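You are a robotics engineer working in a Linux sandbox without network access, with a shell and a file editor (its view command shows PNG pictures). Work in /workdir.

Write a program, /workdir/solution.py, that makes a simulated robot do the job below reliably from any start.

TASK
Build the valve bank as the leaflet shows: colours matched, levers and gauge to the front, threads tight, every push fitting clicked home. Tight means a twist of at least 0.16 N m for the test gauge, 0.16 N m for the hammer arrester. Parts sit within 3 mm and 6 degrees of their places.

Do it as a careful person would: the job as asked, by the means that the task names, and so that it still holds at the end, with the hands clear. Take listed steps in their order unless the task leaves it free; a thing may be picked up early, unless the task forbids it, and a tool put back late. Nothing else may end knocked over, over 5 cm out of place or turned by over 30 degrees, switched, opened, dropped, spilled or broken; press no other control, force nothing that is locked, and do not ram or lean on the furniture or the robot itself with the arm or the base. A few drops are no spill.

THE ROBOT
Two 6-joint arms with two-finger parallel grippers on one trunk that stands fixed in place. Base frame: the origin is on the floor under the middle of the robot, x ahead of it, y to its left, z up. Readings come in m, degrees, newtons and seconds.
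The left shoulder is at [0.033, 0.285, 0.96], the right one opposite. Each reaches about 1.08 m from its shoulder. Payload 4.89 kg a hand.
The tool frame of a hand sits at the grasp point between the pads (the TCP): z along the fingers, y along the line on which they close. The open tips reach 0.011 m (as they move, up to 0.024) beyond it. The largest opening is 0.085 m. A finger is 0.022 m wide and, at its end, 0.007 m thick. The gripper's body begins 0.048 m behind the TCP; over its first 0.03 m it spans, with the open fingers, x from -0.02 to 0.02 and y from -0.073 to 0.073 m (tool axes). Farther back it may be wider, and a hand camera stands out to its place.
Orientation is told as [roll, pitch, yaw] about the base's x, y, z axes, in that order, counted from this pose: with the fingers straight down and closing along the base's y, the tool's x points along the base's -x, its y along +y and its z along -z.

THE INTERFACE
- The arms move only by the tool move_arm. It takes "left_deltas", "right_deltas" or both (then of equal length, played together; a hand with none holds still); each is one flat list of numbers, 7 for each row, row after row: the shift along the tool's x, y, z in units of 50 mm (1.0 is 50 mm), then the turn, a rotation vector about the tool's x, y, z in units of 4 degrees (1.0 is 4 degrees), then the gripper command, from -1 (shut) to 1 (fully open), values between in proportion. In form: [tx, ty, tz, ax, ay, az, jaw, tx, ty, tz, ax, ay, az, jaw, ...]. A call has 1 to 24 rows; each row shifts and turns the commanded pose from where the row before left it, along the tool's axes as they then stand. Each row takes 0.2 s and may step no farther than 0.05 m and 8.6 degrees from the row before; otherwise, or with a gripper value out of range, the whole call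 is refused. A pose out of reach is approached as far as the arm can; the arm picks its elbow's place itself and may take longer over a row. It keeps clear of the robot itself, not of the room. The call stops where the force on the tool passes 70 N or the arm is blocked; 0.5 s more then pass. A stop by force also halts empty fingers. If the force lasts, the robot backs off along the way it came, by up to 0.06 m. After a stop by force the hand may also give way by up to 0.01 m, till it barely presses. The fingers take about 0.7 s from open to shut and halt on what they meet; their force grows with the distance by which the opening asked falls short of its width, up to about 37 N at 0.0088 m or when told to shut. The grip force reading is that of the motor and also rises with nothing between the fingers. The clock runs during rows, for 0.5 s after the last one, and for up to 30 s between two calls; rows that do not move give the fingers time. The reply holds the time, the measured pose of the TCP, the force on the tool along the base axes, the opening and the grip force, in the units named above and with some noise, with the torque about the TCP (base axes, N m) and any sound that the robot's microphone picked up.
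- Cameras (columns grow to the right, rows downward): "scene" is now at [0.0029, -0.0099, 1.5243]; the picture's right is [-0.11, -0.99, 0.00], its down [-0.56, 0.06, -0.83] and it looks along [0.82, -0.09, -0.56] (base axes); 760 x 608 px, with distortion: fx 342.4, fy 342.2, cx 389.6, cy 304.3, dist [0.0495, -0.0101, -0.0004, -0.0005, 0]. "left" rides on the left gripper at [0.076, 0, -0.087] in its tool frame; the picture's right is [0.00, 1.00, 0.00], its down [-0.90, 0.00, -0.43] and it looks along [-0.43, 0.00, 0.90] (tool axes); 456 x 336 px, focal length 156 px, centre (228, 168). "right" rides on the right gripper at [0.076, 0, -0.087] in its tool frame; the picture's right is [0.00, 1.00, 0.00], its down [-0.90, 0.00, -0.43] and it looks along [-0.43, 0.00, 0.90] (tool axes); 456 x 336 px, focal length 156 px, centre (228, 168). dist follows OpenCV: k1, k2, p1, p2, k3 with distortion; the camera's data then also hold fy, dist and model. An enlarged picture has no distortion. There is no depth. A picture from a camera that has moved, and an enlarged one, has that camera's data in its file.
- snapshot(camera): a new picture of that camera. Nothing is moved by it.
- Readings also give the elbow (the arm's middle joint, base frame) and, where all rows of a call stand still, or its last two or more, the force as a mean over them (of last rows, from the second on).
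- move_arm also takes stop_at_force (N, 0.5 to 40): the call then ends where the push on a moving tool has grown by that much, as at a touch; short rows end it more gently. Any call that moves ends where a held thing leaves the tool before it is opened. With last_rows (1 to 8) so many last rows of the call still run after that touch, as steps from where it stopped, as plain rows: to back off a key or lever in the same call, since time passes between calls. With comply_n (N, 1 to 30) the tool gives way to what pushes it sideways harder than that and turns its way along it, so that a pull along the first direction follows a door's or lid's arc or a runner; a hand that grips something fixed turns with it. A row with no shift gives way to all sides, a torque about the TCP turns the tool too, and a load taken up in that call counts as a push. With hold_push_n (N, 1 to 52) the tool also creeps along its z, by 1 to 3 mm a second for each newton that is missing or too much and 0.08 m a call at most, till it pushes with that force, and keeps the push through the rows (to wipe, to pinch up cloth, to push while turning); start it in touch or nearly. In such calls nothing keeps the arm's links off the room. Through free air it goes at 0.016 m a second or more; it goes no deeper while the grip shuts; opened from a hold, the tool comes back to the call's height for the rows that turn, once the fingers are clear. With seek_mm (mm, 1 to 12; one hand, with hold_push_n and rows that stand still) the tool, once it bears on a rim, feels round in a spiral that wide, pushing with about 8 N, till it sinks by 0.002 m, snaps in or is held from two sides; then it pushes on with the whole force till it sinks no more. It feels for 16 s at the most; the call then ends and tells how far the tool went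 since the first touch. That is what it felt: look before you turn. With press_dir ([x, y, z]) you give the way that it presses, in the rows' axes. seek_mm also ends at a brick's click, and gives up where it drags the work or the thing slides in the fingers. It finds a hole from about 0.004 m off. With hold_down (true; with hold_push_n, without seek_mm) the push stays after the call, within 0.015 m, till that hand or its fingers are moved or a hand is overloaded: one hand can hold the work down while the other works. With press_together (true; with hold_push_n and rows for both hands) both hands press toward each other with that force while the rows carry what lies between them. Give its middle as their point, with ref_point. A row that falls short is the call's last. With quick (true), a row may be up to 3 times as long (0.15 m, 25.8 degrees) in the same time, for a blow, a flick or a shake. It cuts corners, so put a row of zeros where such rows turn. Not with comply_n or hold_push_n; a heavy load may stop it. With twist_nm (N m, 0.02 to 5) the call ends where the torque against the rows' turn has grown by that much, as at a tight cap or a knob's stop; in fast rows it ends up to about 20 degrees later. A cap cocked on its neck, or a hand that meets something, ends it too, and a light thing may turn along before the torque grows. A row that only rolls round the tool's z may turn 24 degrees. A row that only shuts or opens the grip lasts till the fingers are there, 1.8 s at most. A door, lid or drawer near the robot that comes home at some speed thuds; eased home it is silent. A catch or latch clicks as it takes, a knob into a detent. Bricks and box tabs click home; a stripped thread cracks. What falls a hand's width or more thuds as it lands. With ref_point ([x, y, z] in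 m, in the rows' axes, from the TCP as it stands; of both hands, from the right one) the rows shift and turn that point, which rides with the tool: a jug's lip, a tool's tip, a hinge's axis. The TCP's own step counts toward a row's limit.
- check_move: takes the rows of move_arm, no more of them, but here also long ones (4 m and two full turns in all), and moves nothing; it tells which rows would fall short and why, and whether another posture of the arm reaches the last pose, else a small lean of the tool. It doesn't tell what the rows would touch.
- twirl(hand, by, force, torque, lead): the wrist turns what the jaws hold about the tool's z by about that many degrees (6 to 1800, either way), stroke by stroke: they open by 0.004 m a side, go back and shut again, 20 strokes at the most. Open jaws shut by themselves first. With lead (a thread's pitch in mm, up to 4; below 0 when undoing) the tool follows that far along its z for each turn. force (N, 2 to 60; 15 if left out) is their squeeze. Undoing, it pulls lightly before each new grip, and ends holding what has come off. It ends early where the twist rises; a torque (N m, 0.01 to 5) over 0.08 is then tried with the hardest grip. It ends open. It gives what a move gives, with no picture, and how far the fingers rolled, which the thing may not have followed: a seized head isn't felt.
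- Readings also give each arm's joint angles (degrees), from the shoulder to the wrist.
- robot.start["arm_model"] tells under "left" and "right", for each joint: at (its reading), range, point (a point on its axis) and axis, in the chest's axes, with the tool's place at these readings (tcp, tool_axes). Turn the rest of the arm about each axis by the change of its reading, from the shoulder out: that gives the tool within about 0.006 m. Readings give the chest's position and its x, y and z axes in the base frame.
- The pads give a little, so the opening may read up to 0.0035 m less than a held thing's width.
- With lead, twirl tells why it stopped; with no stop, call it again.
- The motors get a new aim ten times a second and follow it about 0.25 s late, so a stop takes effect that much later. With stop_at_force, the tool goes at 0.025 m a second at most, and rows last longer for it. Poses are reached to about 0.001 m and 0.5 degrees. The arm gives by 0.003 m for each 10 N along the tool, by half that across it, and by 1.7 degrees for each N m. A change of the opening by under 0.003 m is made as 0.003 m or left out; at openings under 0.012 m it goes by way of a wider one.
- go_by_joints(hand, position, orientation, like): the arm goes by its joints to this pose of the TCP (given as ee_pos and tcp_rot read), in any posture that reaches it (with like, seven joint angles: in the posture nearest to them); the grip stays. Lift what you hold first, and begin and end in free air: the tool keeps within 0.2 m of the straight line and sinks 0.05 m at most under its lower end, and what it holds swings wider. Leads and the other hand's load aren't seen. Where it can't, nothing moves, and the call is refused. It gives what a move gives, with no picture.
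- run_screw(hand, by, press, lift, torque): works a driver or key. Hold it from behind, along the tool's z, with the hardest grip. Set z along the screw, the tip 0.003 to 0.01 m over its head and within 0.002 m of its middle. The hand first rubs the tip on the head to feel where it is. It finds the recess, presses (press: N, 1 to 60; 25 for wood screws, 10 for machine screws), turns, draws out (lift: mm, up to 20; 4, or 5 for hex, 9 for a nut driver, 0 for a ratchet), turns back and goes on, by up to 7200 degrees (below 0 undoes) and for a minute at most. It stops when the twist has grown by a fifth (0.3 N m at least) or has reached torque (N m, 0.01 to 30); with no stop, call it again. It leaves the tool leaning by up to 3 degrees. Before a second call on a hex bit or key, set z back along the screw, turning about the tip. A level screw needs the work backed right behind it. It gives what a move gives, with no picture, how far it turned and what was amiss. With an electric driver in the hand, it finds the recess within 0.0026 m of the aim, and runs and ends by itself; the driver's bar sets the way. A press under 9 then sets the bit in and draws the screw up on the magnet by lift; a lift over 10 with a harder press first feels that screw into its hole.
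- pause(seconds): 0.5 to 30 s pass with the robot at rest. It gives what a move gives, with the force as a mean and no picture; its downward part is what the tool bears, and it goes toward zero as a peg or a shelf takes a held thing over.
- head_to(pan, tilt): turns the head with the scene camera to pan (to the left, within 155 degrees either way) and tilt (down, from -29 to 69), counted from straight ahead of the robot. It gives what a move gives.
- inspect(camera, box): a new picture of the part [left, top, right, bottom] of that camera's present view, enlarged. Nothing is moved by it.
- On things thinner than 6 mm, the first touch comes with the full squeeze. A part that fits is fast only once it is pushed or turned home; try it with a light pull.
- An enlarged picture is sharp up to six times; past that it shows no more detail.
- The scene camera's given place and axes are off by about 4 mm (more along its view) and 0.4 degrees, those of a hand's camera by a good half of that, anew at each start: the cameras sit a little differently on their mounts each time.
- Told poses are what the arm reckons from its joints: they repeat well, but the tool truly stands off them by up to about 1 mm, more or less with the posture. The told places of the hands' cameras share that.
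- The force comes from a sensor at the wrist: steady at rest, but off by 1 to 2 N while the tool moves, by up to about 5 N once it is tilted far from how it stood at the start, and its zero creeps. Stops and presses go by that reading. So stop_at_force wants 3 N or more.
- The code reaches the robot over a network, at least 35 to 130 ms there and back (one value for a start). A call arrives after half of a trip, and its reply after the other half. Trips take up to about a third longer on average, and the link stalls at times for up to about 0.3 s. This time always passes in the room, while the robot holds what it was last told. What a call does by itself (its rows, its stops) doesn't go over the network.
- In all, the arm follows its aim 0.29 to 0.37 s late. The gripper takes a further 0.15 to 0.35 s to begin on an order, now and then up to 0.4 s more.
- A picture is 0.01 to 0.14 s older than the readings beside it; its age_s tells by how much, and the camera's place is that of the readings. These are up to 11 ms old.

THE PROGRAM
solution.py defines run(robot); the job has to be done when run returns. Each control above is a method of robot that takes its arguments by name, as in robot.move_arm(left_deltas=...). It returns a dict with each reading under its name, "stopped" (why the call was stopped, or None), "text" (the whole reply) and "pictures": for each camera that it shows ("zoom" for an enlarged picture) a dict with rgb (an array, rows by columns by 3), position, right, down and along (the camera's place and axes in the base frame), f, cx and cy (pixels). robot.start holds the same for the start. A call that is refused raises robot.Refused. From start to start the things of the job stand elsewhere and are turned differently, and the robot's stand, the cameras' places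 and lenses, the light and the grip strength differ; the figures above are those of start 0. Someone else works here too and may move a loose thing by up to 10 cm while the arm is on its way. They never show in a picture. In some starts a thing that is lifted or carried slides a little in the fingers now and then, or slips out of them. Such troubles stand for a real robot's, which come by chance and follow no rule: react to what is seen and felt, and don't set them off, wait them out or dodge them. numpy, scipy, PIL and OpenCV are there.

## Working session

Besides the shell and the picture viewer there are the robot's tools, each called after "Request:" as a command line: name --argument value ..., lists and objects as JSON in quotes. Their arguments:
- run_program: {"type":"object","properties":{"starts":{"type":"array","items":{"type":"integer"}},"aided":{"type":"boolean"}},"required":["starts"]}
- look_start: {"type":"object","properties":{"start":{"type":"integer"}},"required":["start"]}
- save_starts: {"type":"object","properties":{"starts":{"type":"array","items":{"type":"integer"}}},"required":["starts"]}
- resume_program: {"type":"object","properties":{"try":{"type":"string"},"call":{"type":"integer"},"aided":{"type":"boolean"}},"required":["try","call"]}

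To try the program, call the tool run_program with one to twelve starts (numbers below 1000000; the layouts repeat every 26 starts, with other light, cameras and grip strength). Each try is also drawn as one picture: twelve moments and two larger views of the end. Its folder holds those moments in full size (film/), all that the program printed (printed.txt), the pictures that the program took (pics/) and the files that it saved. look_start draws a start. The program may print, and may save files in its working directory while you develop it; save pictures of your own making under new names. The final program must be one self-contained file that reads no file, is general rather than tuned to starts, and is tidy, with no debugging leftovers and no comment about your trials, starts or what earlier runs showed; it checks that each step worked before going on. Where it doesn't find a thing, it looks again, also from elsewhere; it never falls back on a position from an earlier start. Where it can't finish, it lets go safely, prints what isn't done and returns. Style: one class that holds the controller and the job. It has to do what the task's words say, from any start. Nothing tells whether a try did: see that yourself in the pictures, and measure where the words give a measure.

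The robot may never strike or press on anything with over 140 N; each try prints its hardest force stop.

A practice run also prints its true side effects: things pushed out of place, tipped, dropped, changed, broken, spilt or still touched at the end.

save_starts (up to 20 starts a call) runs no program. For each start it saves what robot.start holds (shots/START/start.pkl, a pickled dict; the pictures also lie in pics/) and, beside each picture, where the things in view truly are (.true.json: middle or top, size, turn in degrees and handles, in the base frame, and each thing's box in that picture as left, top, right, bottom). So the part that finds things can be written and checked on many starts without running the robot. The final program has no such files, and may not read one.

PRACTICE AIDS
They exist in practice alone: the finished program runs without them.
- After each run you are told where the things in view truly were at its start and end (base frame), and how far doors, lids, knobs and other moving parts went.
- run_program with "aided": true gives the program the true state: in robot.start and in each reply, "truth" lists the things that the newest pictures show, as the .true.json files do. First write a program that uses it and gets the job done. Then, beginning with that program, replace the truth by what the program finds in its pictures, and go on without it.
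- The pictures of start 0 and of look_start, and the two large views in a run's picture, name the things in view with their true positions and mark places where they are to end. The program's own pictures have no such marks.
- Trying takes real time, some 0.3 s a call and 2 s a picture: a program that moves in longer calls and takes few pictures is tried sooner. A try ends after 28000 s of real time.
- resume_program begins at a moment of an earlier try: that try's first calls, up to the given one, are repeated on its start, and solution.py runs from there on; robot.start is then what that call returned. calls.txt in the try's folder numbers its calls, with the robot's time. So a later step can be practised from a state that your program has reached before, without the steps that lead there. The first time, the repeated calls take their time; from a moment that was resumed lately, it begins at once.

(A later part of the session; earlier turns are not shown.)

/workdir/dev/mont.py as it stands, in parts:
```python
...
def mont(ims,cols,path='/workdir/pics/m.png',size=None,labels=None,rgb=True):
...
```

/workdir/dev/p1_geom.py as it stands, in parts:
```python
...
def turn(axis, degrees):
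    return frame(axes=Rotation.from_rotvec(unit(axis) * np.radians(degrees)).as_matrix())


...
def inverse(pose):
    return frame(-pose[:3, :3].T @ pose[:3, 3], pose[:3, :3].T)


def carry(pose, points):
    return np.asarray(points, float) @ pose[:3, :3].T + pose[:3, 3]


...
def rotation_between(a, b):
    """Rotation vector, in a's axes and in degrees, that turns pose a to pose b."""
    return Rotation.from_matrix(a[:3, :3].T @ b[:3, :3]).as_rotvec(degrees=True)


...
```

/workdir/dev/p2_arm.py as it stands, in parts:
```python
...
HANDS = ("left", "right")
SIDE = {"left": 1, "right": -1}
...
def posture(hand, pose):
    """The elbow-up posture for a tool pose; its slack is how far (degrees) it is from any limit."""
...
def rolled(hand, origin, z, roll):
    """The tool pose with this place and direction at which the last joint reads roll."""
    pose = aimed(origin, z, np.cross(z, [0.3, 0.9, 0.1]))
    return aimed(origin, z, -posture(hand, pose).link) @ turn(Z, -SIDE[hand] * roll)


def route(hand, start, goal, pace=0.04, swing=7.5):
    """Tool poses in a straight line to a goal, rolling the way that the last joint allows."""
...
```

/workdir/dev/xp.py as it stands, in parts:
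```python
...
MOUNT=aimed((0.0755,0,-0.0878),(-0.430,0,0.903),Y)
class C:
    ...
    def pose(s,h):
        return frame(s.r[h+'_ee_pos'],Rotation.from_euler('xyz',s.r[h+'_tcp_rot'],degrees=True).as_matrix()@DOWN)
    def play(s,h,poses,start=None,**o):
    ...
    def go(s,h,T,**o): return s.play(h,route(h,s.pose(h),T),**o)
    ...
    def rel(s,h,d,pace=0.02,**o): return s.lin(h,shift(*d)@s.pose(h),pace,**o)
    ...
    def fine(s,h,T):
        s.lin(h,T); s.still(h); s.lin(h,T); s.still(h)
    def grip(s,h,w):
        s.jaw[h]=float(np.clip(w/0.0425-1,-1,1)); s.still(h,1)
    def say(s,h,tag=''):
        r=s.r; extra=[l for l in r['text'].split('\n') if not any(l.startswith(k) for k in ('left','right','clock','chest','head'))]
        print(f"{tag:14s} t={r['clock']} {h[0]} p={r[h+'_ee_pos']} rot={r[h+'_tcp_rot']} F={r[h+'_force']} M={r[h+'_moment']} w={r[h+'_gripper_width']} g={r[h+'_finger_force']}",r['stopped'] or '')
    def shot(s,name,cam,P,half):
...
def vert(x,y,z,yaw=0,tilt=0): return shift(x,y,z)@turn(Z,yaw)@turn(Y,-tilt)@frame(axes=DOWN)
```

```bash
cd /workdir && cat dev/show.py dev/mont.py dev/shapefit.py dev/base0.py dev/t4.py; cat runs/011_start0/printed.txt | cut -c1-200 | tail -70; python3 dev/show.py 011
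```

```text
import sys,pickle,glob; sys.path.insert(0,'/workdir/dev')
from mont import *
d=pickle.load(open(sorted(glob.glob(f'/workdir/runs/{sys.argv[1]}_*/geo.pkl'))[0],'rb'))
ks=sys.argv[2:] or list(d)
mont([d[k]['rgb'] for k in ks],3 if len(ks)<10 else 4,size=(400,295),labels=ks)
import cv2, numpy as np
def mont(ims,cols,path='/workdir/pics/m.png',size=None,labels=None,rgb=True):
    if size is None: size=(ims[0].shape[1],ims[0].shape[0])
    out=[]
    for i,im in enumerate(ims):
        if im.ndim==2: im=np.dstack([im]*3)
        im=cv2.resize(np.ascontiguousarray(im.astype(np.uint8)),size,interpolation=cv2.INTER_CUBIC if size[0]>im.shape[1] else cv2.INTER_AREA)
        if labels: cv2.putText(im,str(labels[i]),(4,16),0,0.55,(255,255,0),1,cv2.LINE_AA)
        out.append(im)
    while len(out)%cols: out.append(np.zeros_like(out[0]))
    m=np.vstack([np.hstack(out[i:i+cols]) for i in range(0,len(out),cols)])
    cv2.imwrite(path,m[:,:,::-1] if rgb else m)
import sys; sys.path.insert(0,'/workdir/dev')
from p1_geom import *
from mont import mont
import pickle
from scipy.ndimage import map_coordinates
def mkview(p):
    T=frame(p['position'],Rotation.from_matrix(np.column_stack([p['right'],p['down'],p['along']])).as_matrix())
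    rgb=cv2.GaussianBlur(p['rgb'].astype(np.float32),(0,0),0.8)
    return Record(T=T,f=p['f'],c=np.array([p['cx'],p['cy']])-0.5,rgb=p['rgb'],feat=rgb,cam=p.get('cam'))
def proj(v,Tc,P):
    q=carry(inverse(Tc),P); return v.c+v.f*q[:,:2]/q[:,2:]
def search(v,uv,n,R):
    s=np.arange(-np.ceil(R)-1,np.ceil(R)+1.01,0.5)
    t=np.column_stack([-n[:,1],n[:,0]]); prof=0
    for k in (-1.5,0,1.5):
        g=(uv+k*t)[:,None]+s[None,:,None]*n[:,None]
        prof=prof+cv2.remap(v.feat,g[...,0].astype(np.float32),g[...,1].astype(np.float32),cv2.INTER_LINEAR,borderMode=cv2.BORDER_REPLICATE)/3
    d=prof[:,2:]-prof[:,:-2]; m=d.mean(2,keepdims=True)
    G=np.sqrt(m[...,0]**2+3*((d-m)**2).sum(2)); s=s[1:-1]
    pk=np.zeros_like(G); pk[:,1:-1]=np.where((G[:,1:-1]>=G[:,2:])&(G[:,1:-1]>G[:,:-2]),G[:,1:-1],0)
    i=(np.sqrt(pk)*np.exp(-(s/R)**2)).argmax(1).clip(1,len(s)-2); a=np.arange(len(i))
    off=s[i]+0.5*0.5*(G[a,i-1]-G[a,i+1])/np.minimum(G[a,i-1]-2*G[a,i]+G[a,i+1],-1e-6)
    return off,pk[a,i]
def bundle(P,sig,build,views,sched,draw=None):
    """P: dict of params; build(P)-> (list of (name,shape,pose,viewnames)), cams(P,name)->T"""
    keys=[k for k in P if sig.get(k,0)>0]; P0=dict(P)
    for R in sched:
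        objs,cams=build(P); obs=[]
        for oi,(body,pose,vn) in enumerate(objs):
            for k in vn:
                v=views[k]; Tc=inverse(pose)@cams[k]
                pts,e,al,sil=outline(body,Tc[:3,3],1.5*MM)
                uv=proj(v,Tc,pts); h,w=v.rgb.shape[:2]
                dep=carry(inverse(Tc),pts)[:,2]
                ok=(uv[:,0]>4)&(uv[:,1]>4)&(uv[:,0]<w-5)&(uv[:,1]<h-5)&(dep>0.02)
                if ok.sum()<5: continue
                pts,e,al,uv=pts[ok],e[ok],al[ok],uv[ok]
                t=unit(proj(v,Tc,pts+unit(body.b-body.a)[e]*1e-4)-uv); n=np.column_stack([-t[:,1],t[:,0]])
                Rp=max(1.5,R*MM*v.f/dep[ok].mean())
                off,st=search(v,uv,n,Rp)
                w=np.minimum(st/8,1)*(st>2)*np.maximum(0,1-(off/Rp)**2)**2
                obs.append((oi,k,e,al,uv+off[:,None]*n,n,np.sqrt(w)/ (1.5)))
        def res(P):
            objs,cams=build(P); out=[]
            for oi,k,e,al,tg,n,w in obs:
                body,pose,_=objs[oi]; pts=body.a[e]+(body.b-body.a)[e]*al[:,None]
                out.append(((proj(views[k],inverse(pose)@cams[k],pts)-tg)*n).sum(1)*w)
            return np.concatenate(out+[[(P[k]-P0[k])/sig[k] for k in keys]])
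        r=res(P); J=np.column_stack([(res({**P,k:P[k]+0.01})-r)/0.01 for k in keys])
        dx=np.linalg.lstsq(J,-r,rcond=None)[0]
        for k,d in zip(keys,dx): P[k]+=d
    ims={k:cv2.resize(v.rgb,None,fx=2,fy=2,interpolation=cv2.INTER_CUBIC) for k,v in views.items()}
    objs,cams=build(P)
    for body,pose,vn in objs:
        for k in vn:
            Tc=inverse(pose)@cams[k]; pts=outline(body,Tc[:3,3],1.2*MM)[0]
            for u in proj(views[k],Tc,pts): 
                if np.abs(u).max()<5000: cv2.circle(ims[k],tuple(np.round((u*2+0.5)*16).astype(int)),16,(0,255,255),-1,cv2.LINE_AA,4)
    return P,ims,np.sqrt(np.mean(r**2))*1.5
def tri(views,obs):
    A=0;b=0
    for k,(u,v_) in obs.items():
        v=views[k]; d=unit(v.T[:3,:3]@np.array([*((np.array([u,v_])-v.c)/v.f),1])); M=np.eye(3)-np.outer(d,d); A=A+M; b=b+M@v.T[:3,3]
    return np.linalg.solve(A,b)
def onz(v,uv,z):
    d=v.T[:3,:3]@np.array([*((np.array(uv)-v.c)/v.f),1]); return v.T[:3,3]+d*(z-v.T[2,3])/d[2]
import numpy as np, pickle, time, os
from scipy.spatial.transform import Rotation as Rot
R0 = np.diag([-1., 1., -1.])
def rpy(r,p,y): return Rot.from_euler('xyz',[r,p,y],degrees=True).as_matrix()@R0
class C:
    def __init__(s, robot):
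        s.robot=robot; s.r=robot.start
        s.jaw={'left':1.0,'right':1.0}
    def pose(s,h):
        return np.array(s.r[h+'_ee_pos']), rpy(*s.r[h+'_tcp_rot'])
    def rows(s,h,p,R,n=None,jaw=None,step=0.045,ang=8.0):
        p0,Ra=s.pose(h)
        rv=Rot.from_matrix(Ra.T@R).as_rotvec()
        m=max(1,int(np.ceil(max(np.linalg.norm(p-p0)/step,np.degrees(np.linalg.norm(rv))/ang))))
        if n is None: return m
        out=[]
        for i in range(n):
            Ri=Ra@Rot.from_rotvec(rv*i/n).as_matrix()
            out.append(list(Ri.T@(p-p0)/n/0.05)+list(np.degrees(rv)/n/4)+[s.jaw[h]])
        return out
    def go(s,step=0.045,ang=8.0,opts={},**T):
        T={h:(np.array(p,float),R) for h,(p,R) in T.items()}
        n=max(s.rows(h,*T[h],step=step,ang=ang) for h in T)
        rows={h:s.rows(h,*T[h],n=n) for h in T}
        for i in range(0,n,24):
            s.r=s.robot.move_arm(**{h+'_deltas':[float(x) for r in rows[h][i:i+24] for x in r] for h in T},**opts)
            if s.r['stopped']: print('stopped',s.r['stopped']); break
        return s.r
    def grip(s,h,j,n=1):
        s.jaw[h]=j
        s.r=s.robot.move_arm(**{h+'_deltas':[0,0,0,0,0,0,j]*n}); return s.r
def project(pic,P):
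    d=np.asarray(P,float)-pic['position']
    x=d@pic['right']/(d@pic['along']); y=d@pic['down']/(d@pic['along'])
    if 'dist' in pic:
        k1,k2,p1,p2,k3=pic['dist']; r2=x*x+y*y; g=1+k1*r2+k2*r2*r2+k3*r2**3
        x,y=x*g+2*p1*x*y+p2*(r2+2*x*x), y*g+p1*(r2+2*y*y)+2*p2*x*y
    return np.stack([pic['cx']+pic['f']*x, pic['cy']+pic.get('fy',pic['f'])*y],-1)
CAMP=np.array([0.076,0,-0.087]); CAMR=np.array([[0,1,0],[-0.9026,0,-0.4305],[-0.4305,0,0.9026]]).T
def unit(v): v=np.asarray(v,float); return v/np.linalg.norm(v)
def lookpose(cam,target,down=(1,0,0)):
    a=unit(np.array(target)-cam); d=np.array(down,float); d=unit(d-a*(d@a)); r=np.cross(d,a)
    R=np.stack([r,d,a],1)@CAMR.T
    R=Rot.from_matrix(R).as_matrix()
    return np.array(cam)-R@CAMP,R
def zoom(c,cam,P,half,pic=None):
    if cam=='scene': base=pic
    else:
        p,R=c.pose(cam); Rc=R@CAMR
        base=dict(position=p+R@CAMP,right=Rc[:,0],down=Rc[:,1],along=Rc[:,2],f=156.3,cx=228.,cy=168.)
    u,v=project(base,P); w=base['f']*half/((np.array(P)-base['position'])@base['along']); k=0.8 if cam=='scene' else 336/456
    r=c.robot.inspect(camera=cam,box=[int(u-w),int(v-w*k),int(u+w),int(v+w*k)])
    return r['pictures']['zoom']
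from shapefit import *
from base0 import project
out={}
for s in range(26):
    p=pickle.load(open(f'../shots/{s}/start.pkl','rb'))['pictures']['scene']
    rgb=p['rgb'].astype(np.float32)+8
    g=np.array([[x,y,0.74] for x in np.arange(0.68,1.0,0.02) for y in np.arange(-0.5,0.2,0.02)]); uv=project(p,g).astype(int)
    grey=np.median(rgb[uv[:,1],uv[:,0]],0); n=np.log(rgb/grey); a=n[...,0]-n[...,1]; b=n[...,1]-n[...,2]
    M=[(a>0.5)&(b<0.3),(b<-0.25),(a<-0.2)&(b>0.2),(b>0.9)&(a<0.35),(a>0.35)&(b>0.3)]
    M=[cv2.GaussianBlur(m.astype(np.float32),(0,0),1.2) for m in M]
    H=np.array([[x,y,w] for x in np.arange(0.7,1.0,0.003) for y in np.arange(-0.25,0.2,0.003) for w in np.radians(np.arange(-12,12.1,1))])
    sc=0
    for k,(px,py,pz) in [(i,(-0.039,0.09-0.06*i+e,0.743)) for i in range(4) for e in (-0.02,0.02)]+[(4,(0,y,0.768)) for y in (-0.17,-0.13,0.13,0.17)]:
        Q=np.column_stack([H[:,0]+px*np.cos(H[:,2])-py*np.sin(H[:,2]),H[:,1]+px*np.sin(H[:,2])+py*np.cos(H[:,2]),np.full(len(H),pz)])
        uv=project(p,Q).astype(int); sc=sc+M[k][uv[:,1],uv[:,0]]
    x,y,w=H[sc.argmax()]; T=shift(x,y,0.74)@turn(Z,np.degrees(w)); out[s]=T
    gp=carry(T,[0,0.162,0]); ap=carry(T,[0,-0.162,0])
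    print(s,grey.round(0),'%.3f %.3f %5.1f sc %.1f'%(x,y,np.degrees(w),sc.max()),'gauge L %.3f  arr R %.3f  yellow L %.3f red R %.3f'%(np.hypot(gp[0]-.06,gp[1]-.42),np.hypot(ap[0]-.06,ap[1]+.42),np.linalg.norm(carry(T,[0,-.09,0])[:2]-[.06,.42]),np.linalg.norm(carry(T,[0,.09,0])[:2]-[.06,-.42])))
pickle.dump(out,open('../data/coarse.pkl','wb'))
159.70831784779298
   >> ["stopped in row 5 (left hand): the force on the tool changed by as much as was asked; the commanded pose now lies on the row's line, as far along as the tool got"] []
touch          t=68.9 l p=[0.8201, 0.1521, 0.862] rot=[-0.3, 0.0, 149.8] F=[-0.8, 0.2, 1.2] M=[-0.04, -0.06, 0.0] w=0.0218 g=37.0 stopped in row 5 (left hand): the force on the tool changed by as much
30 [0.82, 0.1522, 0.8619] [-0.3, 0.0, 119.8] [-0.5, 0.1, 3.9] [0.03, 0.06, 0.05]
60 [0.8201, 0.1522, 0.8618] [-0.4, 0.1, 90.1] [-0.5, -0.2, 4.5] [0.09, 0.02, 0.05]
90 [0.8201, 0.1522, 0.8617] [-0.4, 0.0, 60.0] [0.1, 0.4, 3.5] [-0.15, 0.14, 0.06]
120 [0.8202, 0.1522, 0.8615] [-0.3, 0.0, 29.6] [-0.6, 0.5, 3.8] [-0.16, 0.08, 0.04]
150 [0.8201, 0.1519, 0.8614] [-0.3, -0.1, -0.1] [-0.3, 0.8, 3.5] [-0.22, 0.12, 0.04]
180 [0.8202, 0.1519, 0.8613] [-0.3, -0.1, -30.0] [-0.7, 1.5, 3.7] [-0.3, 0.09, 0.05]
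regrip         t=90.3 l p=[0.8198, 0.152, 0.8594] rot=[-0.4, 0.0, 149.9] F=[-0.6, -1.7, 0.4] M=[-0.05, 0.1, -0.01] w=0.0218 g=37.0 
210 [0.8198, 0.152, 0.8592] [-0.4, 0.0, 120.1] [-1.6, -0.3, 3.8] [-0.02, -0.01, 0.06]
240 [0.8199, 0.152, 0.8591] [-0.4, -0.1, 90.1] [-0.6, -0.1, 3.3] [-0.22, 0.18, 0.05]
270 [0.8199, 0.152, 0.859] [-0.3, -0.3, 59.9] [-1.5, 0.5, 3.4] [-0.31, 0.05, 0.04]
300 [0.8199, 0.152, 0.8589] [-0.2, -0.3, 29.9] [-2.1, 0.5, 5.5] [-0.28, 0.07, 0.04]
330 [0.8199, 0.152, 0.8588] [-0.1, -0.4, 0.1] [-0.9, 0.4, 3.6] [-0.26, 0.16, 0.04]
360 [0.8199, 0.152, 0.8587] [-0.1, -0.4, -29.9] [-1.5, -0.2, 3.3] [-0.18, 0.05, 0.04]
regrip         t=111.4 l p=[0.8201, 0.1522, 0.8587] rot=[0.2, -0.1, 149.8] F=[-0.3, 0.0, 0.3] M=[0.02, -0.05, 0.0] w=0.0218 g=36.8 
390 [0.82, 0.1521, 0.8586] [0.1, 0.0, 119.9] [-0.5, 0.2, 4.1] [-0.01, 0.08, 0.04]
420 [0.82, 0.1521, 0.8585] [0.1, 0.0, 89.7] [-0.4, 0.2, 4.1] [-0.02, 0.09, 0.04]
450 [0.8199, 0.1521, 0.8584] [0.1, 0.0, 59.9] [-1.1, -0.2, 4.1] [0.02, -0.01, 0.04]
480 [0.8199, 0.1522, 0.8582] [0.0, 0.0, 30.1] [-0.7, -0.2, 2.7] [0.0, -0.09, 0.04]
510 [0.8199, 0.1522, 0.8581] [0.0, -0.1, 0.1] [0.2, -0.2, 3.7] [0.04, 0.03, 0.04]
540 [0.8199, 0.1523, 0.858] [0.0, -0.1, -30.1] [0.2, -0.1, 3.0] [0.02, 0.01, 0.05]
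regrip         t=132.4 l p=[0.8198, 0.1521, 0.8587] rot=[-0.1, 0.1, 149.7] F=[-0.1, -0.3, 0.2] M=[0.08, -0.02, -0.01] w=0.0218 g=36.8 
570 [0.8199, 0.1521, 0.8586] [-0.1, 0.2, 119.9] [-1.4, 0.6, 3.3] [0.0, -0.05, 0.04]
600 [0.82, 0.1522, 0.8585] [-0.1, 0.2, 89.9] [-1.2, 0.4, 4.5] [0.04, -0.04, 0.04]
630 [0.82, 0.1522, 0.8584] [-0.2, 0.2, 59.9] [-0.1, 0.0, 4.2] [0.09, 0.12, 0.04]
660 [0.82, 0.1521, 0.8583] [-0.3, 0.1, 29.8] [0.7, -0.2, 4.5] [0.13, 0.32, 0.04]
690 [0.82, 0.1521, 0.8581] [-0.3, 0.0, -0.1] [0.9, 0.3, 4.3] [0.04, 0.38, 0.04]
720 [0.8201, 0.1521, 0.8579] [-0.3, -0.1, -30.0] [0.3, 0.3, 4.0] [0.04, 0.27, 0.04]
regrip         t=154.7 l p=[0.82, 0.152, 0.8565] rot=[-0.4, 0.3, 149.9] F=[-0.5, -1.6, 0.5] M=[0.07, 0.03, 0.0] w=0.0218 g=36.7 
750 [0.82, 0.152, 0.8564] [-0.4, 0.4, 119.7] [-0.8, -0.3, 4.0] [0.06, 0.05, 0.04]
780 [0.8199, 0.152, 0.8563] [-0.5, 0.3, 90.1] [-0.9, 0.5, 4.4] [-0.21, 0.09, 0.04]
810 [0.8199, 0.152, 0.8561] [-0.4, 0.2, 60.0] [-0.8, 0.1, 4.6] [-0.14, 0.1, 0.05]
840 [0.8198, 0.1521, 0.856] [-0.2, 0.0, 29.7] [0.9, 0.2, 4.3] [-0.15, 0.43, 0.04]
870 [0.8199, 0.1522, 0.8559] [-0.1, -0.1, 0.0] [-0.5, -0.4, 4.3] [0.1, 0.05, 0.04]
900 [0.8198, 0.1523, 0.8558] [-0.1, -0.2, -30.0] [0.3, 0.3, 4.3] [-0.01, 0.28, 0.05]
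regrip         t=176.1 l p=[0.8201, 0.1519, 0.854] rot=[-0.4, 0.0, 150.0] F=[-1.0, -2.2, 0.5] M=[-0.04, 0.05, 0.01] w=0.0218 g=36.6 
930 [0.82, 0.1519, 0.8539] [-0.4, 0.0, 120.0] [-1.3, -0.7, 3.8] [0.01, 0.09, 0.07]
960 [0.82, 0.1519, 0.8537] [-0.3, 0.0, 89.8] [-1.0, -0.4, 3.4] [-0.18, 0.19, 0.04]
990 [0.8199, 0.1519, 0.8536] [-0.2, -0.1, 59.9] [-1.2, -0.4, 3.8] [-0.18, 0.15, 0.04]
1020 [0.8199, 0.1519, 0.8535] [-0.2, -0.2, 29.9] [-1.3, -0.1, 4.0] [-0.23, 0.12, 0.04]
1050 [0.8199, 0.152, 0.8534] [-0.2, -0.2, 0.1] [-1.3, -0.3, 3.7] [-0.16, 0.1, 0.05]
   >> ['stopped in row 4 (left hand): the torque grew by the amount asked; the commanded pose is now the measured one'] []
1080 [0.8199, 0.1521, 0.8533] [-0.2, -0.3, -16.0] [0.4, 0.1, 0.8] [-0.02, 0.08, -0.2]
end            t=187.6 l p=[0.8199, 0.1521, 0.8533] rot=[-0.2, -0.3, -15.8] F=[0.3, 0.5, 0.3] M=[-0.03, 0.05, -0.2] w=0.0218 g=37.1 
```

View /workdir/start0/pics/000_scene.png

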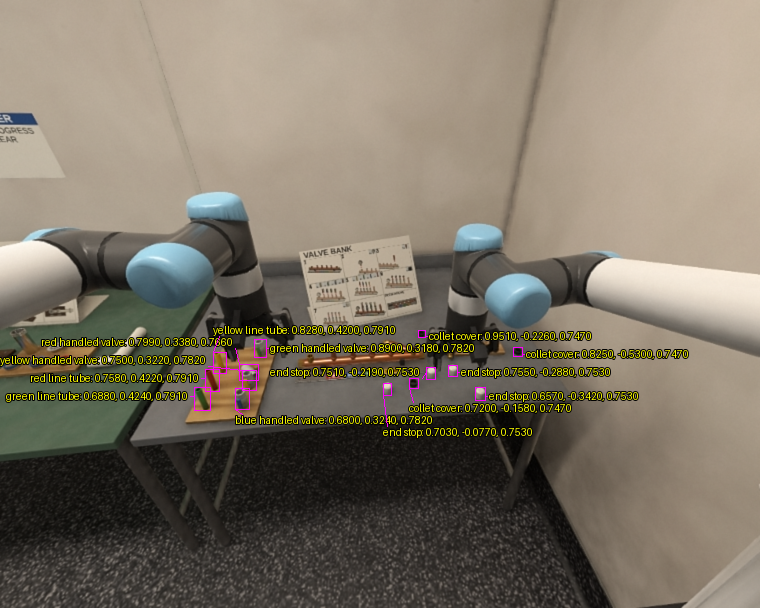

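View /workdir/pics/m.png

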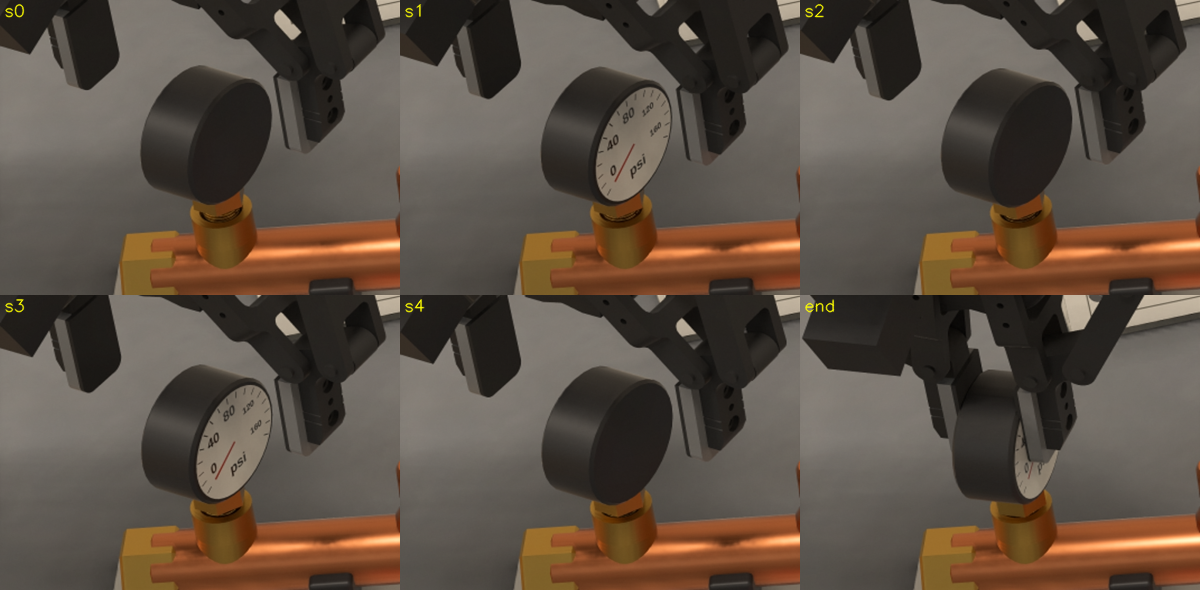

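```bash
cd /workdir && ls pics runs/005_start0 runs/005_start0/pics runs/003_start1/pics runs/011_start0; cat runs/011_start0/calls.txt | cut -c1-120 | tail -25
```

```text
pics:
m.png
m2.png

runs/003_start1/pics:
000_left.json
000_left.png
000_right.json
000_right.png
000_scene.json
000_scene.png
001_zoom.json
001_zoom.png
002_zoom.json
002_zoom.png
003_zoom.json
003_zoom.png
004_zoom.json
004_zoom.png
005_zoom.json
005_zoom.png
006_zoom.json
006_zoom.png
007_zoom.json
007_zoom.png
008_zoom.json
008_zoom.png
009_scene.json
009_scene.png

runs/005_start0:
calls.txt
film
film.png
pics
printed.txt
solution.py
survey.pkl

runs/005_start0/pics:
000_left.json
000_left.png
000_right.json
000_right.png
000_scene.json
000_scene.png
003_scene.json
003_scene.png
004_zoom.json
004_zoom.png
005_zoom.json
005_zoom.png
006_zoom.json
006_zoom.png
007_zoom.json
007_zoom.png

runs/011_start0:
calls.txt
film
film.png
geo.pkl
pics
printed.txt
solution.py
81 145.5 s inspect
82 151.1 s move_arm
83 152.1 s move_arm
84 154.7 s move_arm
85 156.4 s move_arm
86 158.2 s move_arm
87 160.0 s move_arm
88 161.7 s move_arm
89 163.5 s move_arm
90 165.2 s move_arm
91 167.4 s move_arm
92 167.5 s snapshot
93 167.6 s inspect
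94 173.2 s move_arm
95 174.2 s move_arm
96 176.1 s move_arm
97 177.9 s move_arm
98 179.6 s move_arm
99 181.4 s move_arm
100 183.1 s move_arm
101 184.9 s move_arm
102 186.3 s move_arm
103 187.6 s move_arm
104 187.7 s snapshot
105 187.8 s inspect
```

```bash
cd /workdir && python3 -c "
import sys; sys.path.insert(0,'dev')
from mont import *
import json
for i in range(1,9):
    j=json.load(open(f'runs/003_start1/pics/00{i}_zoom.json')); print(i,j.get('f'),j.get('cx'),j.get('cy'))
ims=[cv2.imread(f'runs/003_start1/pics/00{i}_zoom.png') for i in range(1,9)]
mont(ims,4,size=(380,304),rgb=False,labels=list(range(1,9)))
"
```

```text
1 2013.5 282.4 520.1
2 4395.2 547.1 971.5
3 4243.6 -205.6 948.0
4 4237.8 554.7 573.9
5 4096.7 -173.2 500.6
6 1726.5 404.6 109.2
7 1937.0 1071.8 -34.6
8 2219.8 -282.0 54.3
```

View /workdir/pics/m.png

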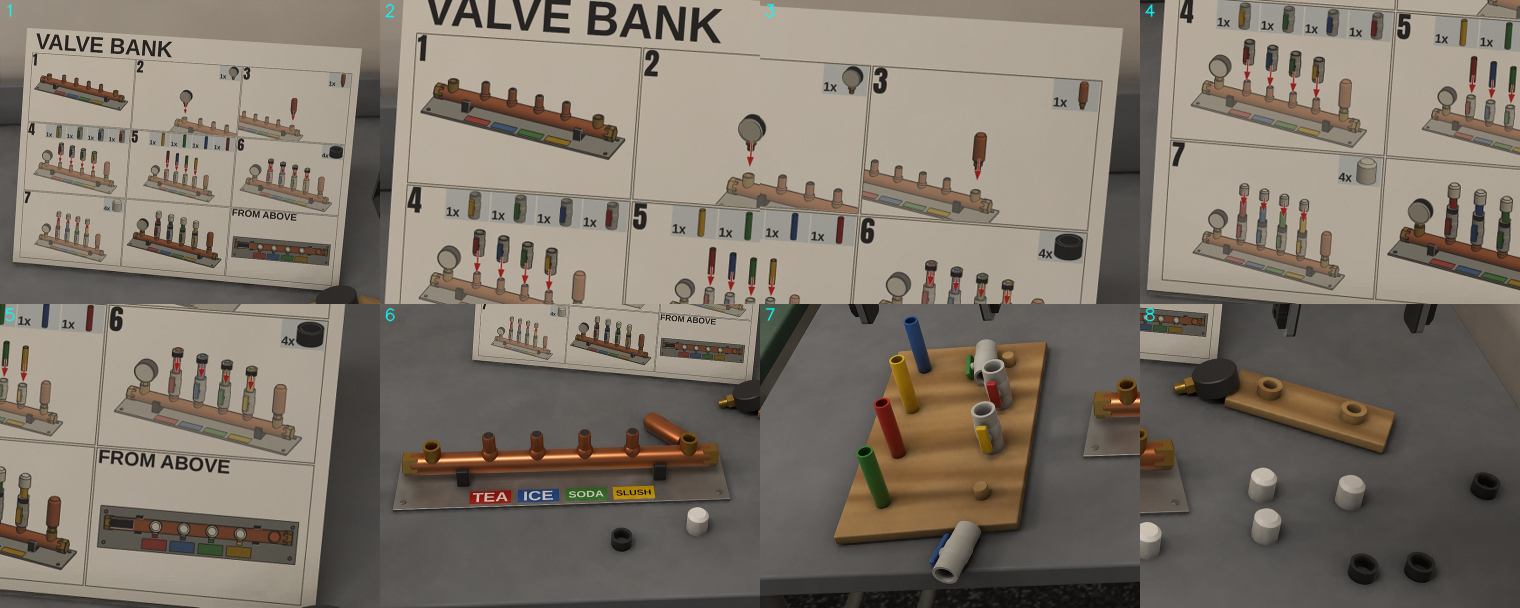

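```bash
cd /workdir && cat > dev/e1.py <<'EOF'
def run(robot):
    c=C(robot); L='left'
    r=robot.pause(seconds=0.5); c.r=r; c.jaw[L]=-1
    c.say(L,'start')
    for i in range(30):
        P=c.pose(L)
        c.play(L,[P@turn(Z,3),P@turn(Z,3),P@turn(Z,3)],start=P)
        r=c.r; print(3*(i+1),r['left_ee_pos'],r['left_tcp_rot'],r['left_force'],r['left_moment'],r['left_gripper_width'],r.get('heard'))
        if i in (10,20,29): c.shot(f's{i}','scene',(0.82,0.152,0.82),0.07)
        if abs(r['left_moment'][2])>2.5: break
    c.grip(L,0.085); c.shot('end','scene',(0.82,0.152,0.82),0.07)
EOF
cat dev/p1_geom.py dev/p2_arm.py dev/xp.py dev/e1.py > solution.py
```

```text
(no output)
```

Request:
resume_program --try "011_start0" --call 103 --aided true

```text
start 0: the program ran to its end; ended at 213 s after 21 calls; force stops 0; side effects: none; picture: runs/012_start0/film.png
truly, at the start (base frame, m): collet cover middle [0.951, -0.226, 0.747], turned 158.0 degrees; collet cover middle [0.825, -0.53, 0.747], turned -129.0 degrees; collet cover middle [0.72, -0.158, 0.747], turned -2.0 degrees; collet cover middle [0.962, -0.3, 0.747], turned 127.0 degrees; red handled valve middle [0.799, 0.338, 0.766], turned 131.0 degrees; red line tube middle [0.758, 0.422, 0.791], turned -92.0 degrees; end stop middle [0.755, -0.288, 0.753], turned -24.0 degrees; blue handled valve middle [0.68, 0.324, 0.782], turned -92.0 degrees; blue line tube middle [0.898, 0.418, 0.791], turned -92.0 degrees; end stop middle [0.657, -0.342, 0.753], turned -104.0 degrees; green handled valve middle [0.89, 0.318, 0.782], turned -92.0 degrees; green line tube middle [0.688, 0.424, 0.791], turned -92.0 degrees; end stop middle [0.703, -0.077, 0.753], turned 7.0 degrees;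 yellow handled valve middle [0.75, 0.322, 0.782], turned -92.0 degrees; yellow line tube middle [0.828, 0.42, 0.791], turned -92.0 degrees; end stop middle [0.751, -0.219, 0.753], turned -35.0 degrees
truly, at the end (base frame, m): collet cover middle [0.951, -0.226, 0.747], turned 158.0 degrees; collet cover middle [0.825, -0.53, 0.747], turned -129.0 degrees; collet cover middle [0.72, -0.158, 0.747], turned -2.0 degrees; collet cover middle [0.962, -0.3, 0.747], turned 127.0 degrees; red handled valve middle [0.799, 0.338, 0.766], turned 131.0 degrees; red line tube middle [0.758, 0.422, 0.791], turned -92.0 degrees; end stop middle [0.755, -0.288, 0.753], turned -24.0 degrees; blue handled valve middle [0.68, 0.324, 0.782], turned -92.0 degrees; blue line tube middle [0.898, 0.418, 0.791], turned -92.0 degrees; end stop middle [0.657, -0.342, 0.753], turned -104.0 degrees; green handled valve middle [0.89, 0.318, 0.782], turned -92.0 degrees; green line tube middle [0.688, 0.424, 0.791], turned -92.0 degrees; end stop middle [0.703, -0.077, 0.753], turned 7.0 degrees; yellow handled valve middle [0.75, 0.322, 0.782], turned -92.0 degrees; yellow line tube middle [0.828, 0.42, 0.791], turned -92.0 degrees; end stop middle [0.751, -0.219, 0.753], turned -35.0 degrees
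start          t=188.7 l p=[0.8199, 0.1523, 0.8533] rot=[-0.2, -0.3, -15.8] F=[0.2, 0.7, 0.3] M=[-0.05, 0.01, -0.18] w=0.0218 g=37.1 
3 [0.8199, 0.1523, 0.8533] [-0.2, -0.3, -17.9] [-0.1, -0.2, 0.3] [0.04, 0.0, 0.22] 0.0218 None
6 [0.8199, 0.1523, 0.8533] [-0.2, -0.3, -21.2] [0.6, -0.3, 0.2] [0.05, 0.07, 0.27] 0.0218 None
9 [0.8199, 0.1523, 0.8533] [-0.2, -0.3, -24.0] [-0.1, -0.6, -0.3] [0.09, -0.01, 0.28] 0.0218 None
12 [0.8199, 0.1523, 0.8533] [-0.2, -0.3, -27.0] [0.5, -1.0, 0.3] [0.14, 0.08, 0.29] 0.0218 None
15 [0.8199, 0.1523, 0.8533] [-0.2, -0.3, -29.8] [0.1, 0.3, 0.6] [-0.06, 0.04, 0.29] 0.0218 None
18 [0.82, 0.1523, 0.8533] [-0.2, -0.3, -31.6] [0.1, -0.5, 0.2] [0.03, 0.03, 1.1] 0.0226 None
21 [0.82, 0.1523, 0.8532] [-0.1, -0.3, -34.0] [0.3, -1.1, 0.2] [0.06, 0.03, 1.33] 0.0233 None
24 [0.82, 0.1523, 0.8532] [-0.1, -0.3, -36.9] [0.5, -0.8, 0.6] [0.02, 0.08, 1.39] 0.0244 None
27 [0.8201, 0.1523, 0.8531] [-0.1, -0.3, -39.9] [0.7, -1.5, 0.0] [0.11, 0.1, 1.53] 0.0259 None
30 [0.8201, 0.1522, 0.853] [-0.1, -0.3, -42.7] [-0.4, -1.0, 0.6] [0.03, -0.04, 1.64] 0.0274 None
33 [0.8201, 0.1522, 0.8529] [-0.1, -0.3, -45.3] [-0.5, -1.3, 0.3] [0.04, -0.06, 1.78] 0.0285 None
36 [0.8202, 0.1522, 0.8528] [-0.1, -0.3, -48.2] [0.3, -1.3, 0.3] [0.05, 0.04, 1.92] 0.03 None
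39 [0.8204, 0.152, 0.8525] [-0.1, -0.3, -50.9] [-0.7, -1.4, -0.1] [0.06, -0.06, 2.11] 0.0314 None
42 [0.8203, 0.152, 0.8524] [-0.1, -0.3, -53.5] [-0.1, -0.9, 0.0] [-0.01, 0.0, 2.3] 0.0329 None
45 [0.8205, 0.1519, 0.8523] [0.0, -0.3, -56.1] [0.0, -1.8, 0.4] [0.04, 0.03, 2.54] 0.0344 None
```

```bash
cd /workdir && cat > dev/e1.py <<'EOF'
def run(robot):
    c=C(robot); L='left'
    r=robot.pause(seconds=0.5); c.r=r; c.jaw[L]=-1
    c.rel(L,(0,0,0.02))
    def at(yaw,z): return vert(0.82,0.1523,z,yaw)
    c.go(L,at(85,0.882)); print(posture(L,c.pose(L)).roll)
    c.fine(L,at(85,0.872))
    c.rel(L,(0,0,-0.02),0.004,stop_at_force=4); c.say(L,'touch')
    for stroke in range(6):
        P=c.pose(L); n=9 if stroke<5 else 7
        c.play(L,[P@turn(Z,20*k) for k in range(1,n+1)],start=P,hold_push_n=4,twist_nm=0.12); c.say(L,'stroke')
        if stroke==5: break
        z=c.pose(L)[2,3]
        c.grip(L,0.075); P=c.pose(L)
        c.play(L,[P@turn(Z,-20*k) for k in range(1,10)],start=P); c.grip(L,0); c.say(L,'regrip')
    for i in range(30):
        P=c.pose(L)
        c.play(L,[P@turn(Z,2),P@turn(Z,2),P@turn(Z,2)],start=P)
        r=c.r; print(r['left_ee_pos'],r['left_tcp_rot'],r['left_moment'],r['left_gripper_width'],r.get('heard'))
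        if abs(r['left_moment'][2])>0.6: break
    for i in range(14):
        P=c.pose(L)
        c.play(L,[P@turn(Z,-2),P@turn(Z,-2),P@turn(Z,-2)],start=P)
        r=c.r; print(r['left_ee_pos'],r['left_tcp_rot'],r['left_moment'],r['left_gripper_width'],r.get('heard'))
    P=c.pose(L)
    c.play(L,[P@turn(Z,2*k) for k in range(1,24)],start=P,twist_nm=0.45); c.say(L,'again')
    c.grip(L,0.085); c.shot('end','scene',(0.82,0.152,0.82),0.07)
EOF
cat dev/p1_geom.py dev/p2_arm.py dev/xp.py dev/e1.py > solution.py
```

```text
(no output)
```

Request:
resume_program --try "010_start0" --call 27 --aided true

```text
start 0: the program ran to its end; ended at 170 s after 69 calls; force stops 0; side effects: none; picture: runs/013_start0/film.png
truly, at the start (base frame, m): collet cover middle [0.951, -0.226, 0.747], turned 158.0 degrees; collet cover middle [0.825, -0.53, 0.747], turned -129.0 degrees; collet cover middle [0.72, -0.158, 0.747], turned -2.0 degrees; collet cover middle [0.962, -0.3, 0.747], turned 127.0 degrees; red handled valve middle [0.799, 0.338, 0.766], turned 131.0 degrees; red line tube middle [0.758, 0.422, 0.791], turned -92.0 degrees; end stop middle [0.755, -0.288, 0.753], turned -24.0 degrees; blue handled valve middle [0.68, 0.324, 0.782], turned -92.0 degrees; blue line tube middle [0.898, 0.418, 0.791], turned -92.0 degrees; end stop middle [0.657, -0.342, 0.753], turned -104.0 degrees; green handled valve middle [0.89, 0.318, 0.782], turned -92.0 degrees; green line tube middle [0.688, 0.424, 0.791], turned -92.0 degrees; end stop middle [0.703, -0.077, 0.753], turned 7.0 degrees; yellow handled valve middle [0.75, 0.322, 0.782], turned -92.0 degrees; yellow line tube middle [0.828, 0.42, 0.791], turned -92.0 degrees; end stop middle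 [0.751, -0.219, 0.753], turned -35.0 degrees
truly, at the end (base frame, m): collet cover middle [0.951, -0.226, 0.747], turned 158.0 degrees; collet cover middle [0.825, -0.53, 0.747], turned -129.0 degrees; collet cover middle [0.72, -0.158, 0.747], turned -2.0 degrees; collet cover middle [0.962, -0.3, 0.747], turned 127.0 degrees; red handled valve middle [0.799, 0.338, 0.766], turned 131.0 degrees; red line tube middle [0.758, 0.422, 0.791], turned -92.0 degrees; end stop middle [0.755, -0.288, 0.753], turned -24.0 degrees; blue handled valve middle [0.68, 0.324, 0.782], turned -92.0 degrees; blue line tube middle [0.898, 0.418, 0.791], turned -92.0 degrees; end stop middle [0.657, -0.342, 0.753], turned -104.0 degrees; green handled valve middle [0.89, 0.318, 0.782], turned -92.0 degrees; green line tube middle [0.688, 0.424, 0.791], turned -92.0 degrees; end stop middle [0.703, -0.077, 0.753], turned 7.0 degrees; yellow handled valve middle [0.75, 0.322, 0.782], turned -92.0 degrees; yellow line tube middle [0.828, 0.42, 0.791], turned -92.0 degrees; end stop middle [0.751, -0.219, 0.753], turned -35.0 degrees
3, 0.05, 0.06] 0.0218 None
[0.8202, 0.1516, 0.8486] [0.0, -0.2, -71.4] [0.05, 0.11, 0.09] 0.0218 None
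[0.8202, 0.1516, 0.8486] [0.0, -0.2, -73.1] [0.04, 0.14, 0.13] 0.0218 None
[0.8202, 0.1516, 0.8486] [0.0, -0.2, -75.3] [0.08, 0.1, 0.15] 0.0218 None
[0.8202, 0.1516, 0.8486] [-0.1, -0.2, -77.4] [0.11, 0.05, 0.17] 0.0218 None
[0.8202, 0.1516, 0.8486] [-0.1, -0.2, -79.1] [0.1, 0.04, 0.17] 0.0218 None
[0.8201, 0.1516, 0.8486] [-0.1, -0.2, -81.2] [0.05, 0.11, 0.21] 0.0218 None
[0.8201, 0.1516, 0.8486] [-0.1, -0.2, -83.1] [-0.07, 0.07, 0.23] 0.0218 None
[0.8201, 0.1516, 0.8486] [-0.1, -0.2, -85.0] [0.08, 0.13, 0.24] 0.0218 None
[0.8201, 0.1516, 0.8486] [-0.1, -0.2, -86.8] [0.03, 0.08, 0.25] 0.0218 None
[0.8201, 0.1516, 0.8486] [-0.1, -0.1, -88.7] [-0.01, 0.04, 0.29] 0.0218 None
[0.8201, 0.1515, 0.8485] [-0.1, -0.1, -90.9] [0.12, 0.11, 0.31] 0.0218 None
[0.82, 0.1515, 0.8485] [-0.1, -0.1, -92.9] [0.09, 0.08, 0.31] 0.0218 None
[0.82, 0.1515, 0.8485] [-0.1, -0.1, -94.9] [0.06, 0.14, 0.29] 0.0218 None
[0.82, 0.1516, 0.8485] [-0.1, -0.1, -96.0] [-0.01, -0.01, 0.81] 0.0218 None
[0.82, 0.1516, 0.8485] [-0.1, -0.1, -95.7] [-0.03, 0.06, -0.04] 0.0218 None
[0.82, 0.1516, 0.8485] [-0.1, -0.1, -93.9] [0.07, 0.08, -0.28] 0.0218 None
[0.82, 0.1516, 0.8485] [-0.1, -0.1, -92.2] [0.11, 0.07, -0.28] 0.0218 None
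[0.8201, 0.1516, 0.8486] [-0.1, 0.0, -89.9] [0.02, 0.02, -0.29] 0.0218 None
[0.8201, 0.1516, 0.8486] [-0.1, 0.0, -88.2] [0.0, 0.07, -0.27] 0.0218 None
[0.8201, 0.1516, 0.8486] [-0.1, 0.0, -86.0] [0.0, 0.06, -0.22] 0.0218 None
[0.8201, 0.1516, 0.8486] [0.0, 0.1, -84.0] [0.05, 0.1, -0.23] 0.0218 None
[0.8201, 0.1516, 0.8486] [0.0, 0.1, -82.0] [-0.01, 0.08, -0.2] 0.0218 None
[0.8201, 0.1516, 0.8486] [0.0, 0.1, -80.0] [-0.02, 0.03, -0.18] 0.0218 None
[0.8202, 0.1516, 0.8486] [0.0, 0.0, -78.0] [-0.01, 0.08, -0.16] 0.0218 None
[0.8202, 0.1516, 0.8486] [0.0, 0.0, -75.9] [0.07, 0.08, -0.15] 0.0218 None
[0.8202, 0.1516, 0.8486] [0.0, 0.0, -73.8] [0.03, 0.1, -0.11] 0.0218 None
[0.8202, 0.1516, 0.8486] [0.0, 0.0, -71.7] [-0.03, 0.17, -0.08] 0.0218 None
[0.8202, 0.1516, 0.8486] [0.0, 0.0, -69.7] [0.05, 0.09, -0.08] 0.0218 None
   >> ['stopped in row 16 (left hand): the torque grew by the amount asked; the commanded pose is now the measured one'] []
again          t=167.8 l p=[0.82, 0.1518, 0.8485] rot=[0.0, 0.0, -96.0] F=[0.1, -0.7, 1.0] M=[0.12, 0.01, 0.01] w=0.0226 g=37.1 stopped in row 16 (left hand): the torque grew by the amount asked; the commanded pose is now the measured one
```

```bash
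cd /workdir && head -24 runs/013_start0/printed.txt | cut -c1-200; python3 dev/show.py 013
```

```text
94.76280323536956
   >> ["stopped in row 5 (left hand): the force on the tool changed by as much as was asked; the commanded pose now lies on the row's line, as far along as the tool got"] []
touch          t=67.0 l p=[0.8201, 0.1522, 0.8622] rot=[0.0, 0.0, 84.9] F=[0.0, -0.2, 1.0] M=[0.01, 0.04, 0.01] w=0.0218 g=36.6 stopped in row 5 (left hand): the force on the tool changed by as much a
stroke         t=69.6 l p=[0.8201, 0.1521, 0.8614] rot=[0.0, -0.2, -95.1] F=[-1.2, -2.3, 4.2] M=[0.08, -0.01, 0.05] w=0.0218 g=37.0 
regrip         t=76.4 l p=[0.8201, 0.1525, 0.8598] rot=[0.3, 0.2, 84.9] F=[0.4, -0.3, 0.6] M=[-0.01, 0.02, 0.01] w=0.0218 g=36.3 
stroke         t=78.9 l p=[0.82, 0.1519, 0.8589] rot=[0.1, 0.0, -95.3] F=[-1.0, -2.5, 3.5] M=[0.02, 0.02, 0.05] w=0.0218 g=37.1 
regrip         t=85.6 l p=[0.8201, 0.1524, 0.8569] rot=[0.3, 0.1, 84.9] F=[0.3, -0.5, 0.3] M=[0.05, -0.02, 0.01] w=0.0218 g=36.9 
stroke         t=88.2 l p=[0.8199, 0.1519, 0.8562] rot=[0.1, -0.1, -95.4] F=[-0.5, -2.1, 3.8] M=[0.01, 0.06, 0.04] w=0.0218 g=36.3 
regrip         t=94.8 l p=[0.8202, 0.1526, 0.8546] rot=[0.3, 0.1, 84.6] F=[0.9, -0.3, 0.1] M=[0.05, 0.0, 0.01] w=0.0218 g=36.5 
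stroke         t=97.4 l p=[0.8201, 0.1515, 0.8539] rot=[0.0, -0.1, -95.2] F=[-2.1, -2.5, 3.3] M=[0.04, -0.16, 0.04] w=0.0218 g=37.3 
regrip         t=104.2 l p=[0.8202, 0.1523, 0.8512] rot=[0.3, 0.1, 84.8] F=[0.7, -0.2, 0.3] M=[0.03, 0.02, 0.0] w=0.0218 g=36.5 
stroke         t=106.8 l p=[0.8199, 0.1517, 0.8506] rot=[0.1, -0.1, -95.2] F=[-1.6, -1.8, 4.2] M=[-0.01, 0.03, 0.05] w=0.0218 g=37.2 
regrip         t=113.2 l p=[0.8202, 0.1527, 0.8494] rot=[0.3, 0.0, 84.8] F=[0.7, -0.4, 0.5] M=[0.08, 0.0, 0.0] w=0.0218 g=36.9 
stroke         t=115.4 l p=[0.8204, 0.1516, 0.8487] rot=[0.1, -0.1, -55.4] F=[1.3, -2.1, 3.6] M=[-0.09, -0.15, 0.04] w=0.0218 g=36.3 
[0.8203, 0.1516, 0.8487] [0.1, -0.1, -57.3] [0.02, 0.03, 0.04] 0.0218 None
[0.8204, 0.1516, 0.8487] [0.0, -0.1, -59.3] [0.04, -0.19, 0.04] 0.0218 None
[0.8203, 0.1516, 0.8487] [0.0, -0.1, -61.2] [0.12, 0.08, 0.05] 0.0218 None
[0.8203, 0.1516, 0.8487] [0.0, -0.1, -63.2] [0.05, 0.04, 0.04] 0.0218 None
[0.8203, 0.1516, 0.8487] [0.0, -0.2, -65.6] [0.03, 0.12, 0.05] 0.0218 None
[0.8203, 0.1516, 0.8487] [0.0, -0.2, -67.5] [0.05, 0.15, 0.05] 0.0218 None
[0.8203, 0.1516, 0.8487] [0.0, -0.2, -69.1] [-0.03, 0.05, 0.06] 0.0218 None
[0.8202, 0.1516, 0.8486] [0.0, -0.2, -71.4] [0.05, 0.11, 0.09] 0.0218 None
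[0.8202, 0.1516, 0.8486] [0.0, -0.2, -73.1] [0.04, 0.14, 0.13] 0.0218 None
[0.8202, 0.1516, 0.8486] [0.0, -0.2, -75.3] [0.08, 0.1, 0.15] 0.0218 None
```

```bash
cd /workdir && cat > dev/e1.py <<'EOF'
def both(c,goals):
    rows={}
    for h,T in goals.items():
        ps=[c.pose(h)]+route(h,c.pose(h),T,0.048,8.3)
        rows[h]=[[*(inverse(a)@b)[:3,3]/0.05,*rotation_between(a,b)/4,1] for a,b in zip(ps,ps[1:])]
    n=max(map(len,rows.values()))
    for h in rows: rows[h]+=[[0,0,0,0,0,0,1]]*(n-len(rows[h]))
    for i in range(0,n,24):
        c.r=c.robot.move_arm(**{h+'_deltas':[float(x) for r in rows[h][i:i+24] for x in r] for h in rows})
        if c.r['stopped']: print(c.r['stopped'])
def project(pic,P):
    d=np.asarray(P,float)-pic['position']
    x=d@pic['right']/(d@pic['along']); y=d@pic['down']/(d@pic['along'])
    if 'dist' in pic:
        k1,k2,p1,p2,k3=pic['dist']; r2=x*x+y*y; g=1+k1*r2+k2*r2*r2+k3*r2**3
        x,y=x*g+2*p1*x*y+p2*(r2+2*x*x), y*g+p1*(r2+2*y*y)+2*p2*x*y
    return np.stack([pic['cx']+pic['f']*x, pic['cy']+pic.get('fy',pic['f'])*y],-1)
def run(robot):
    c=C(robot); t0=time.time()
    both(c,{h:vert(0.45,0.41*SIDE[h],1.30) for h in HANDS})
    c.r=robot.head_to(pan=0,tilt=42)
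    r=robot.snapshot(camera='scene'); p=r['pictures']['scene']; out={'wide':p,'truth':r.get('truth'),'tiles':[]}
    for y in (0.44,0.09,-0.24,-0.56):
        u,v=project(p,(0.80,y,0.76)); out['tiles'].append(robot.inspect(camera='scene',box=[int(u)-90,int(v)-76,int(u)+90,int(v)+68])['pictures']['zoom'])
    rgb=p['rgb'].astype(np.float32)+8
    g=np.array([[x,y,0.74] for x in np.arange(0.68,1.0,0.02) for y in np.arange(-0.5,0.2,0.02)]); uv=project(p,g).astype(int)
    grey=np.median(rgb[uv[:,1],uv[:,0]],0); n=np.log(rgb/grey); a=n[...,0]-n[...,1]; b=n[...,1]-n[...,2]
    M=[(a>0.5)&(b<0.3),(b<-0.25),(a<-0.2)&(b>0.2),(b>0.9)&(a<0.35),(a>0.35)&(b>0.3)]
    M=[cv2.GaussianBlur(m.astype(np.float32),(0,0),1.2) for m in M]
    H=np.array([[x,y,w] for x in np.arange(0.74,0.92,0.004) for y in np.arange(-0.25,0.2,0.004) for w in np.radians(np.arange(-6,6.1,1))])
    sc=0
    for k,(px,py,pz) in [(i,(-0.039,0.09-0.06*i+e,0.743)) for i in range(4) for e in (-0.02,0.02)]+[(4,(0,y,0.768)) for y in (-0.17,-0.13,0.13,0.17)]:
        Q=np.column_stack([H[:,0]+px*np.cos(H[:,2])-py*np.sin(H[:,2]),H[:,1]+px*np.sin(H[:,2])+py*np.cos(H[:,2]),np.full(len(H),pz)])
        uv=project(p,Q).astype(int); sc=sc+M[k][uv[:,1],uv[:,0]]
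    x,y,w=H[sc.argmax()]; out['cal']=[]
    for roll,z in ((-110,0.93),(0,0.90),(110,0.93)):
        both(c,{h:rolled(h,(x-0.01,y+0.15*SIDE[h],z),-Z,roll) for h in HANDS}); 
        c.r=robot.pause(seconds=0.5)
        for h in HANDS:
            q=carry(inverse(c.pose(h)@MOUNT),(x-0.01,y+0.12*SIDE[h],0.77)); u,v=228+156*q[0]/q[2],168+156*q[1]/q[2]
            u=np.clip(u,114,342); v=np.clip(v,84,252)
            zz=robot.inspect(camera=h,box=[int(u)-114,int(v)-84,int(u)+114,int(v)+84])['pictures']['zoom']
            zz['cam']=h; zz['pose']={k:c.pose(k) for k in HANDS}; out['cal'].append(zz)
    pickle.dump(out,open('survey.pkl','wb')); print(x,y,time.time()-t0)
EOF
cat dev/p1_geom.py dev/p2_arm.py dev/xp.py dev/e1.py > solution.py
```

```text
(no output)
```

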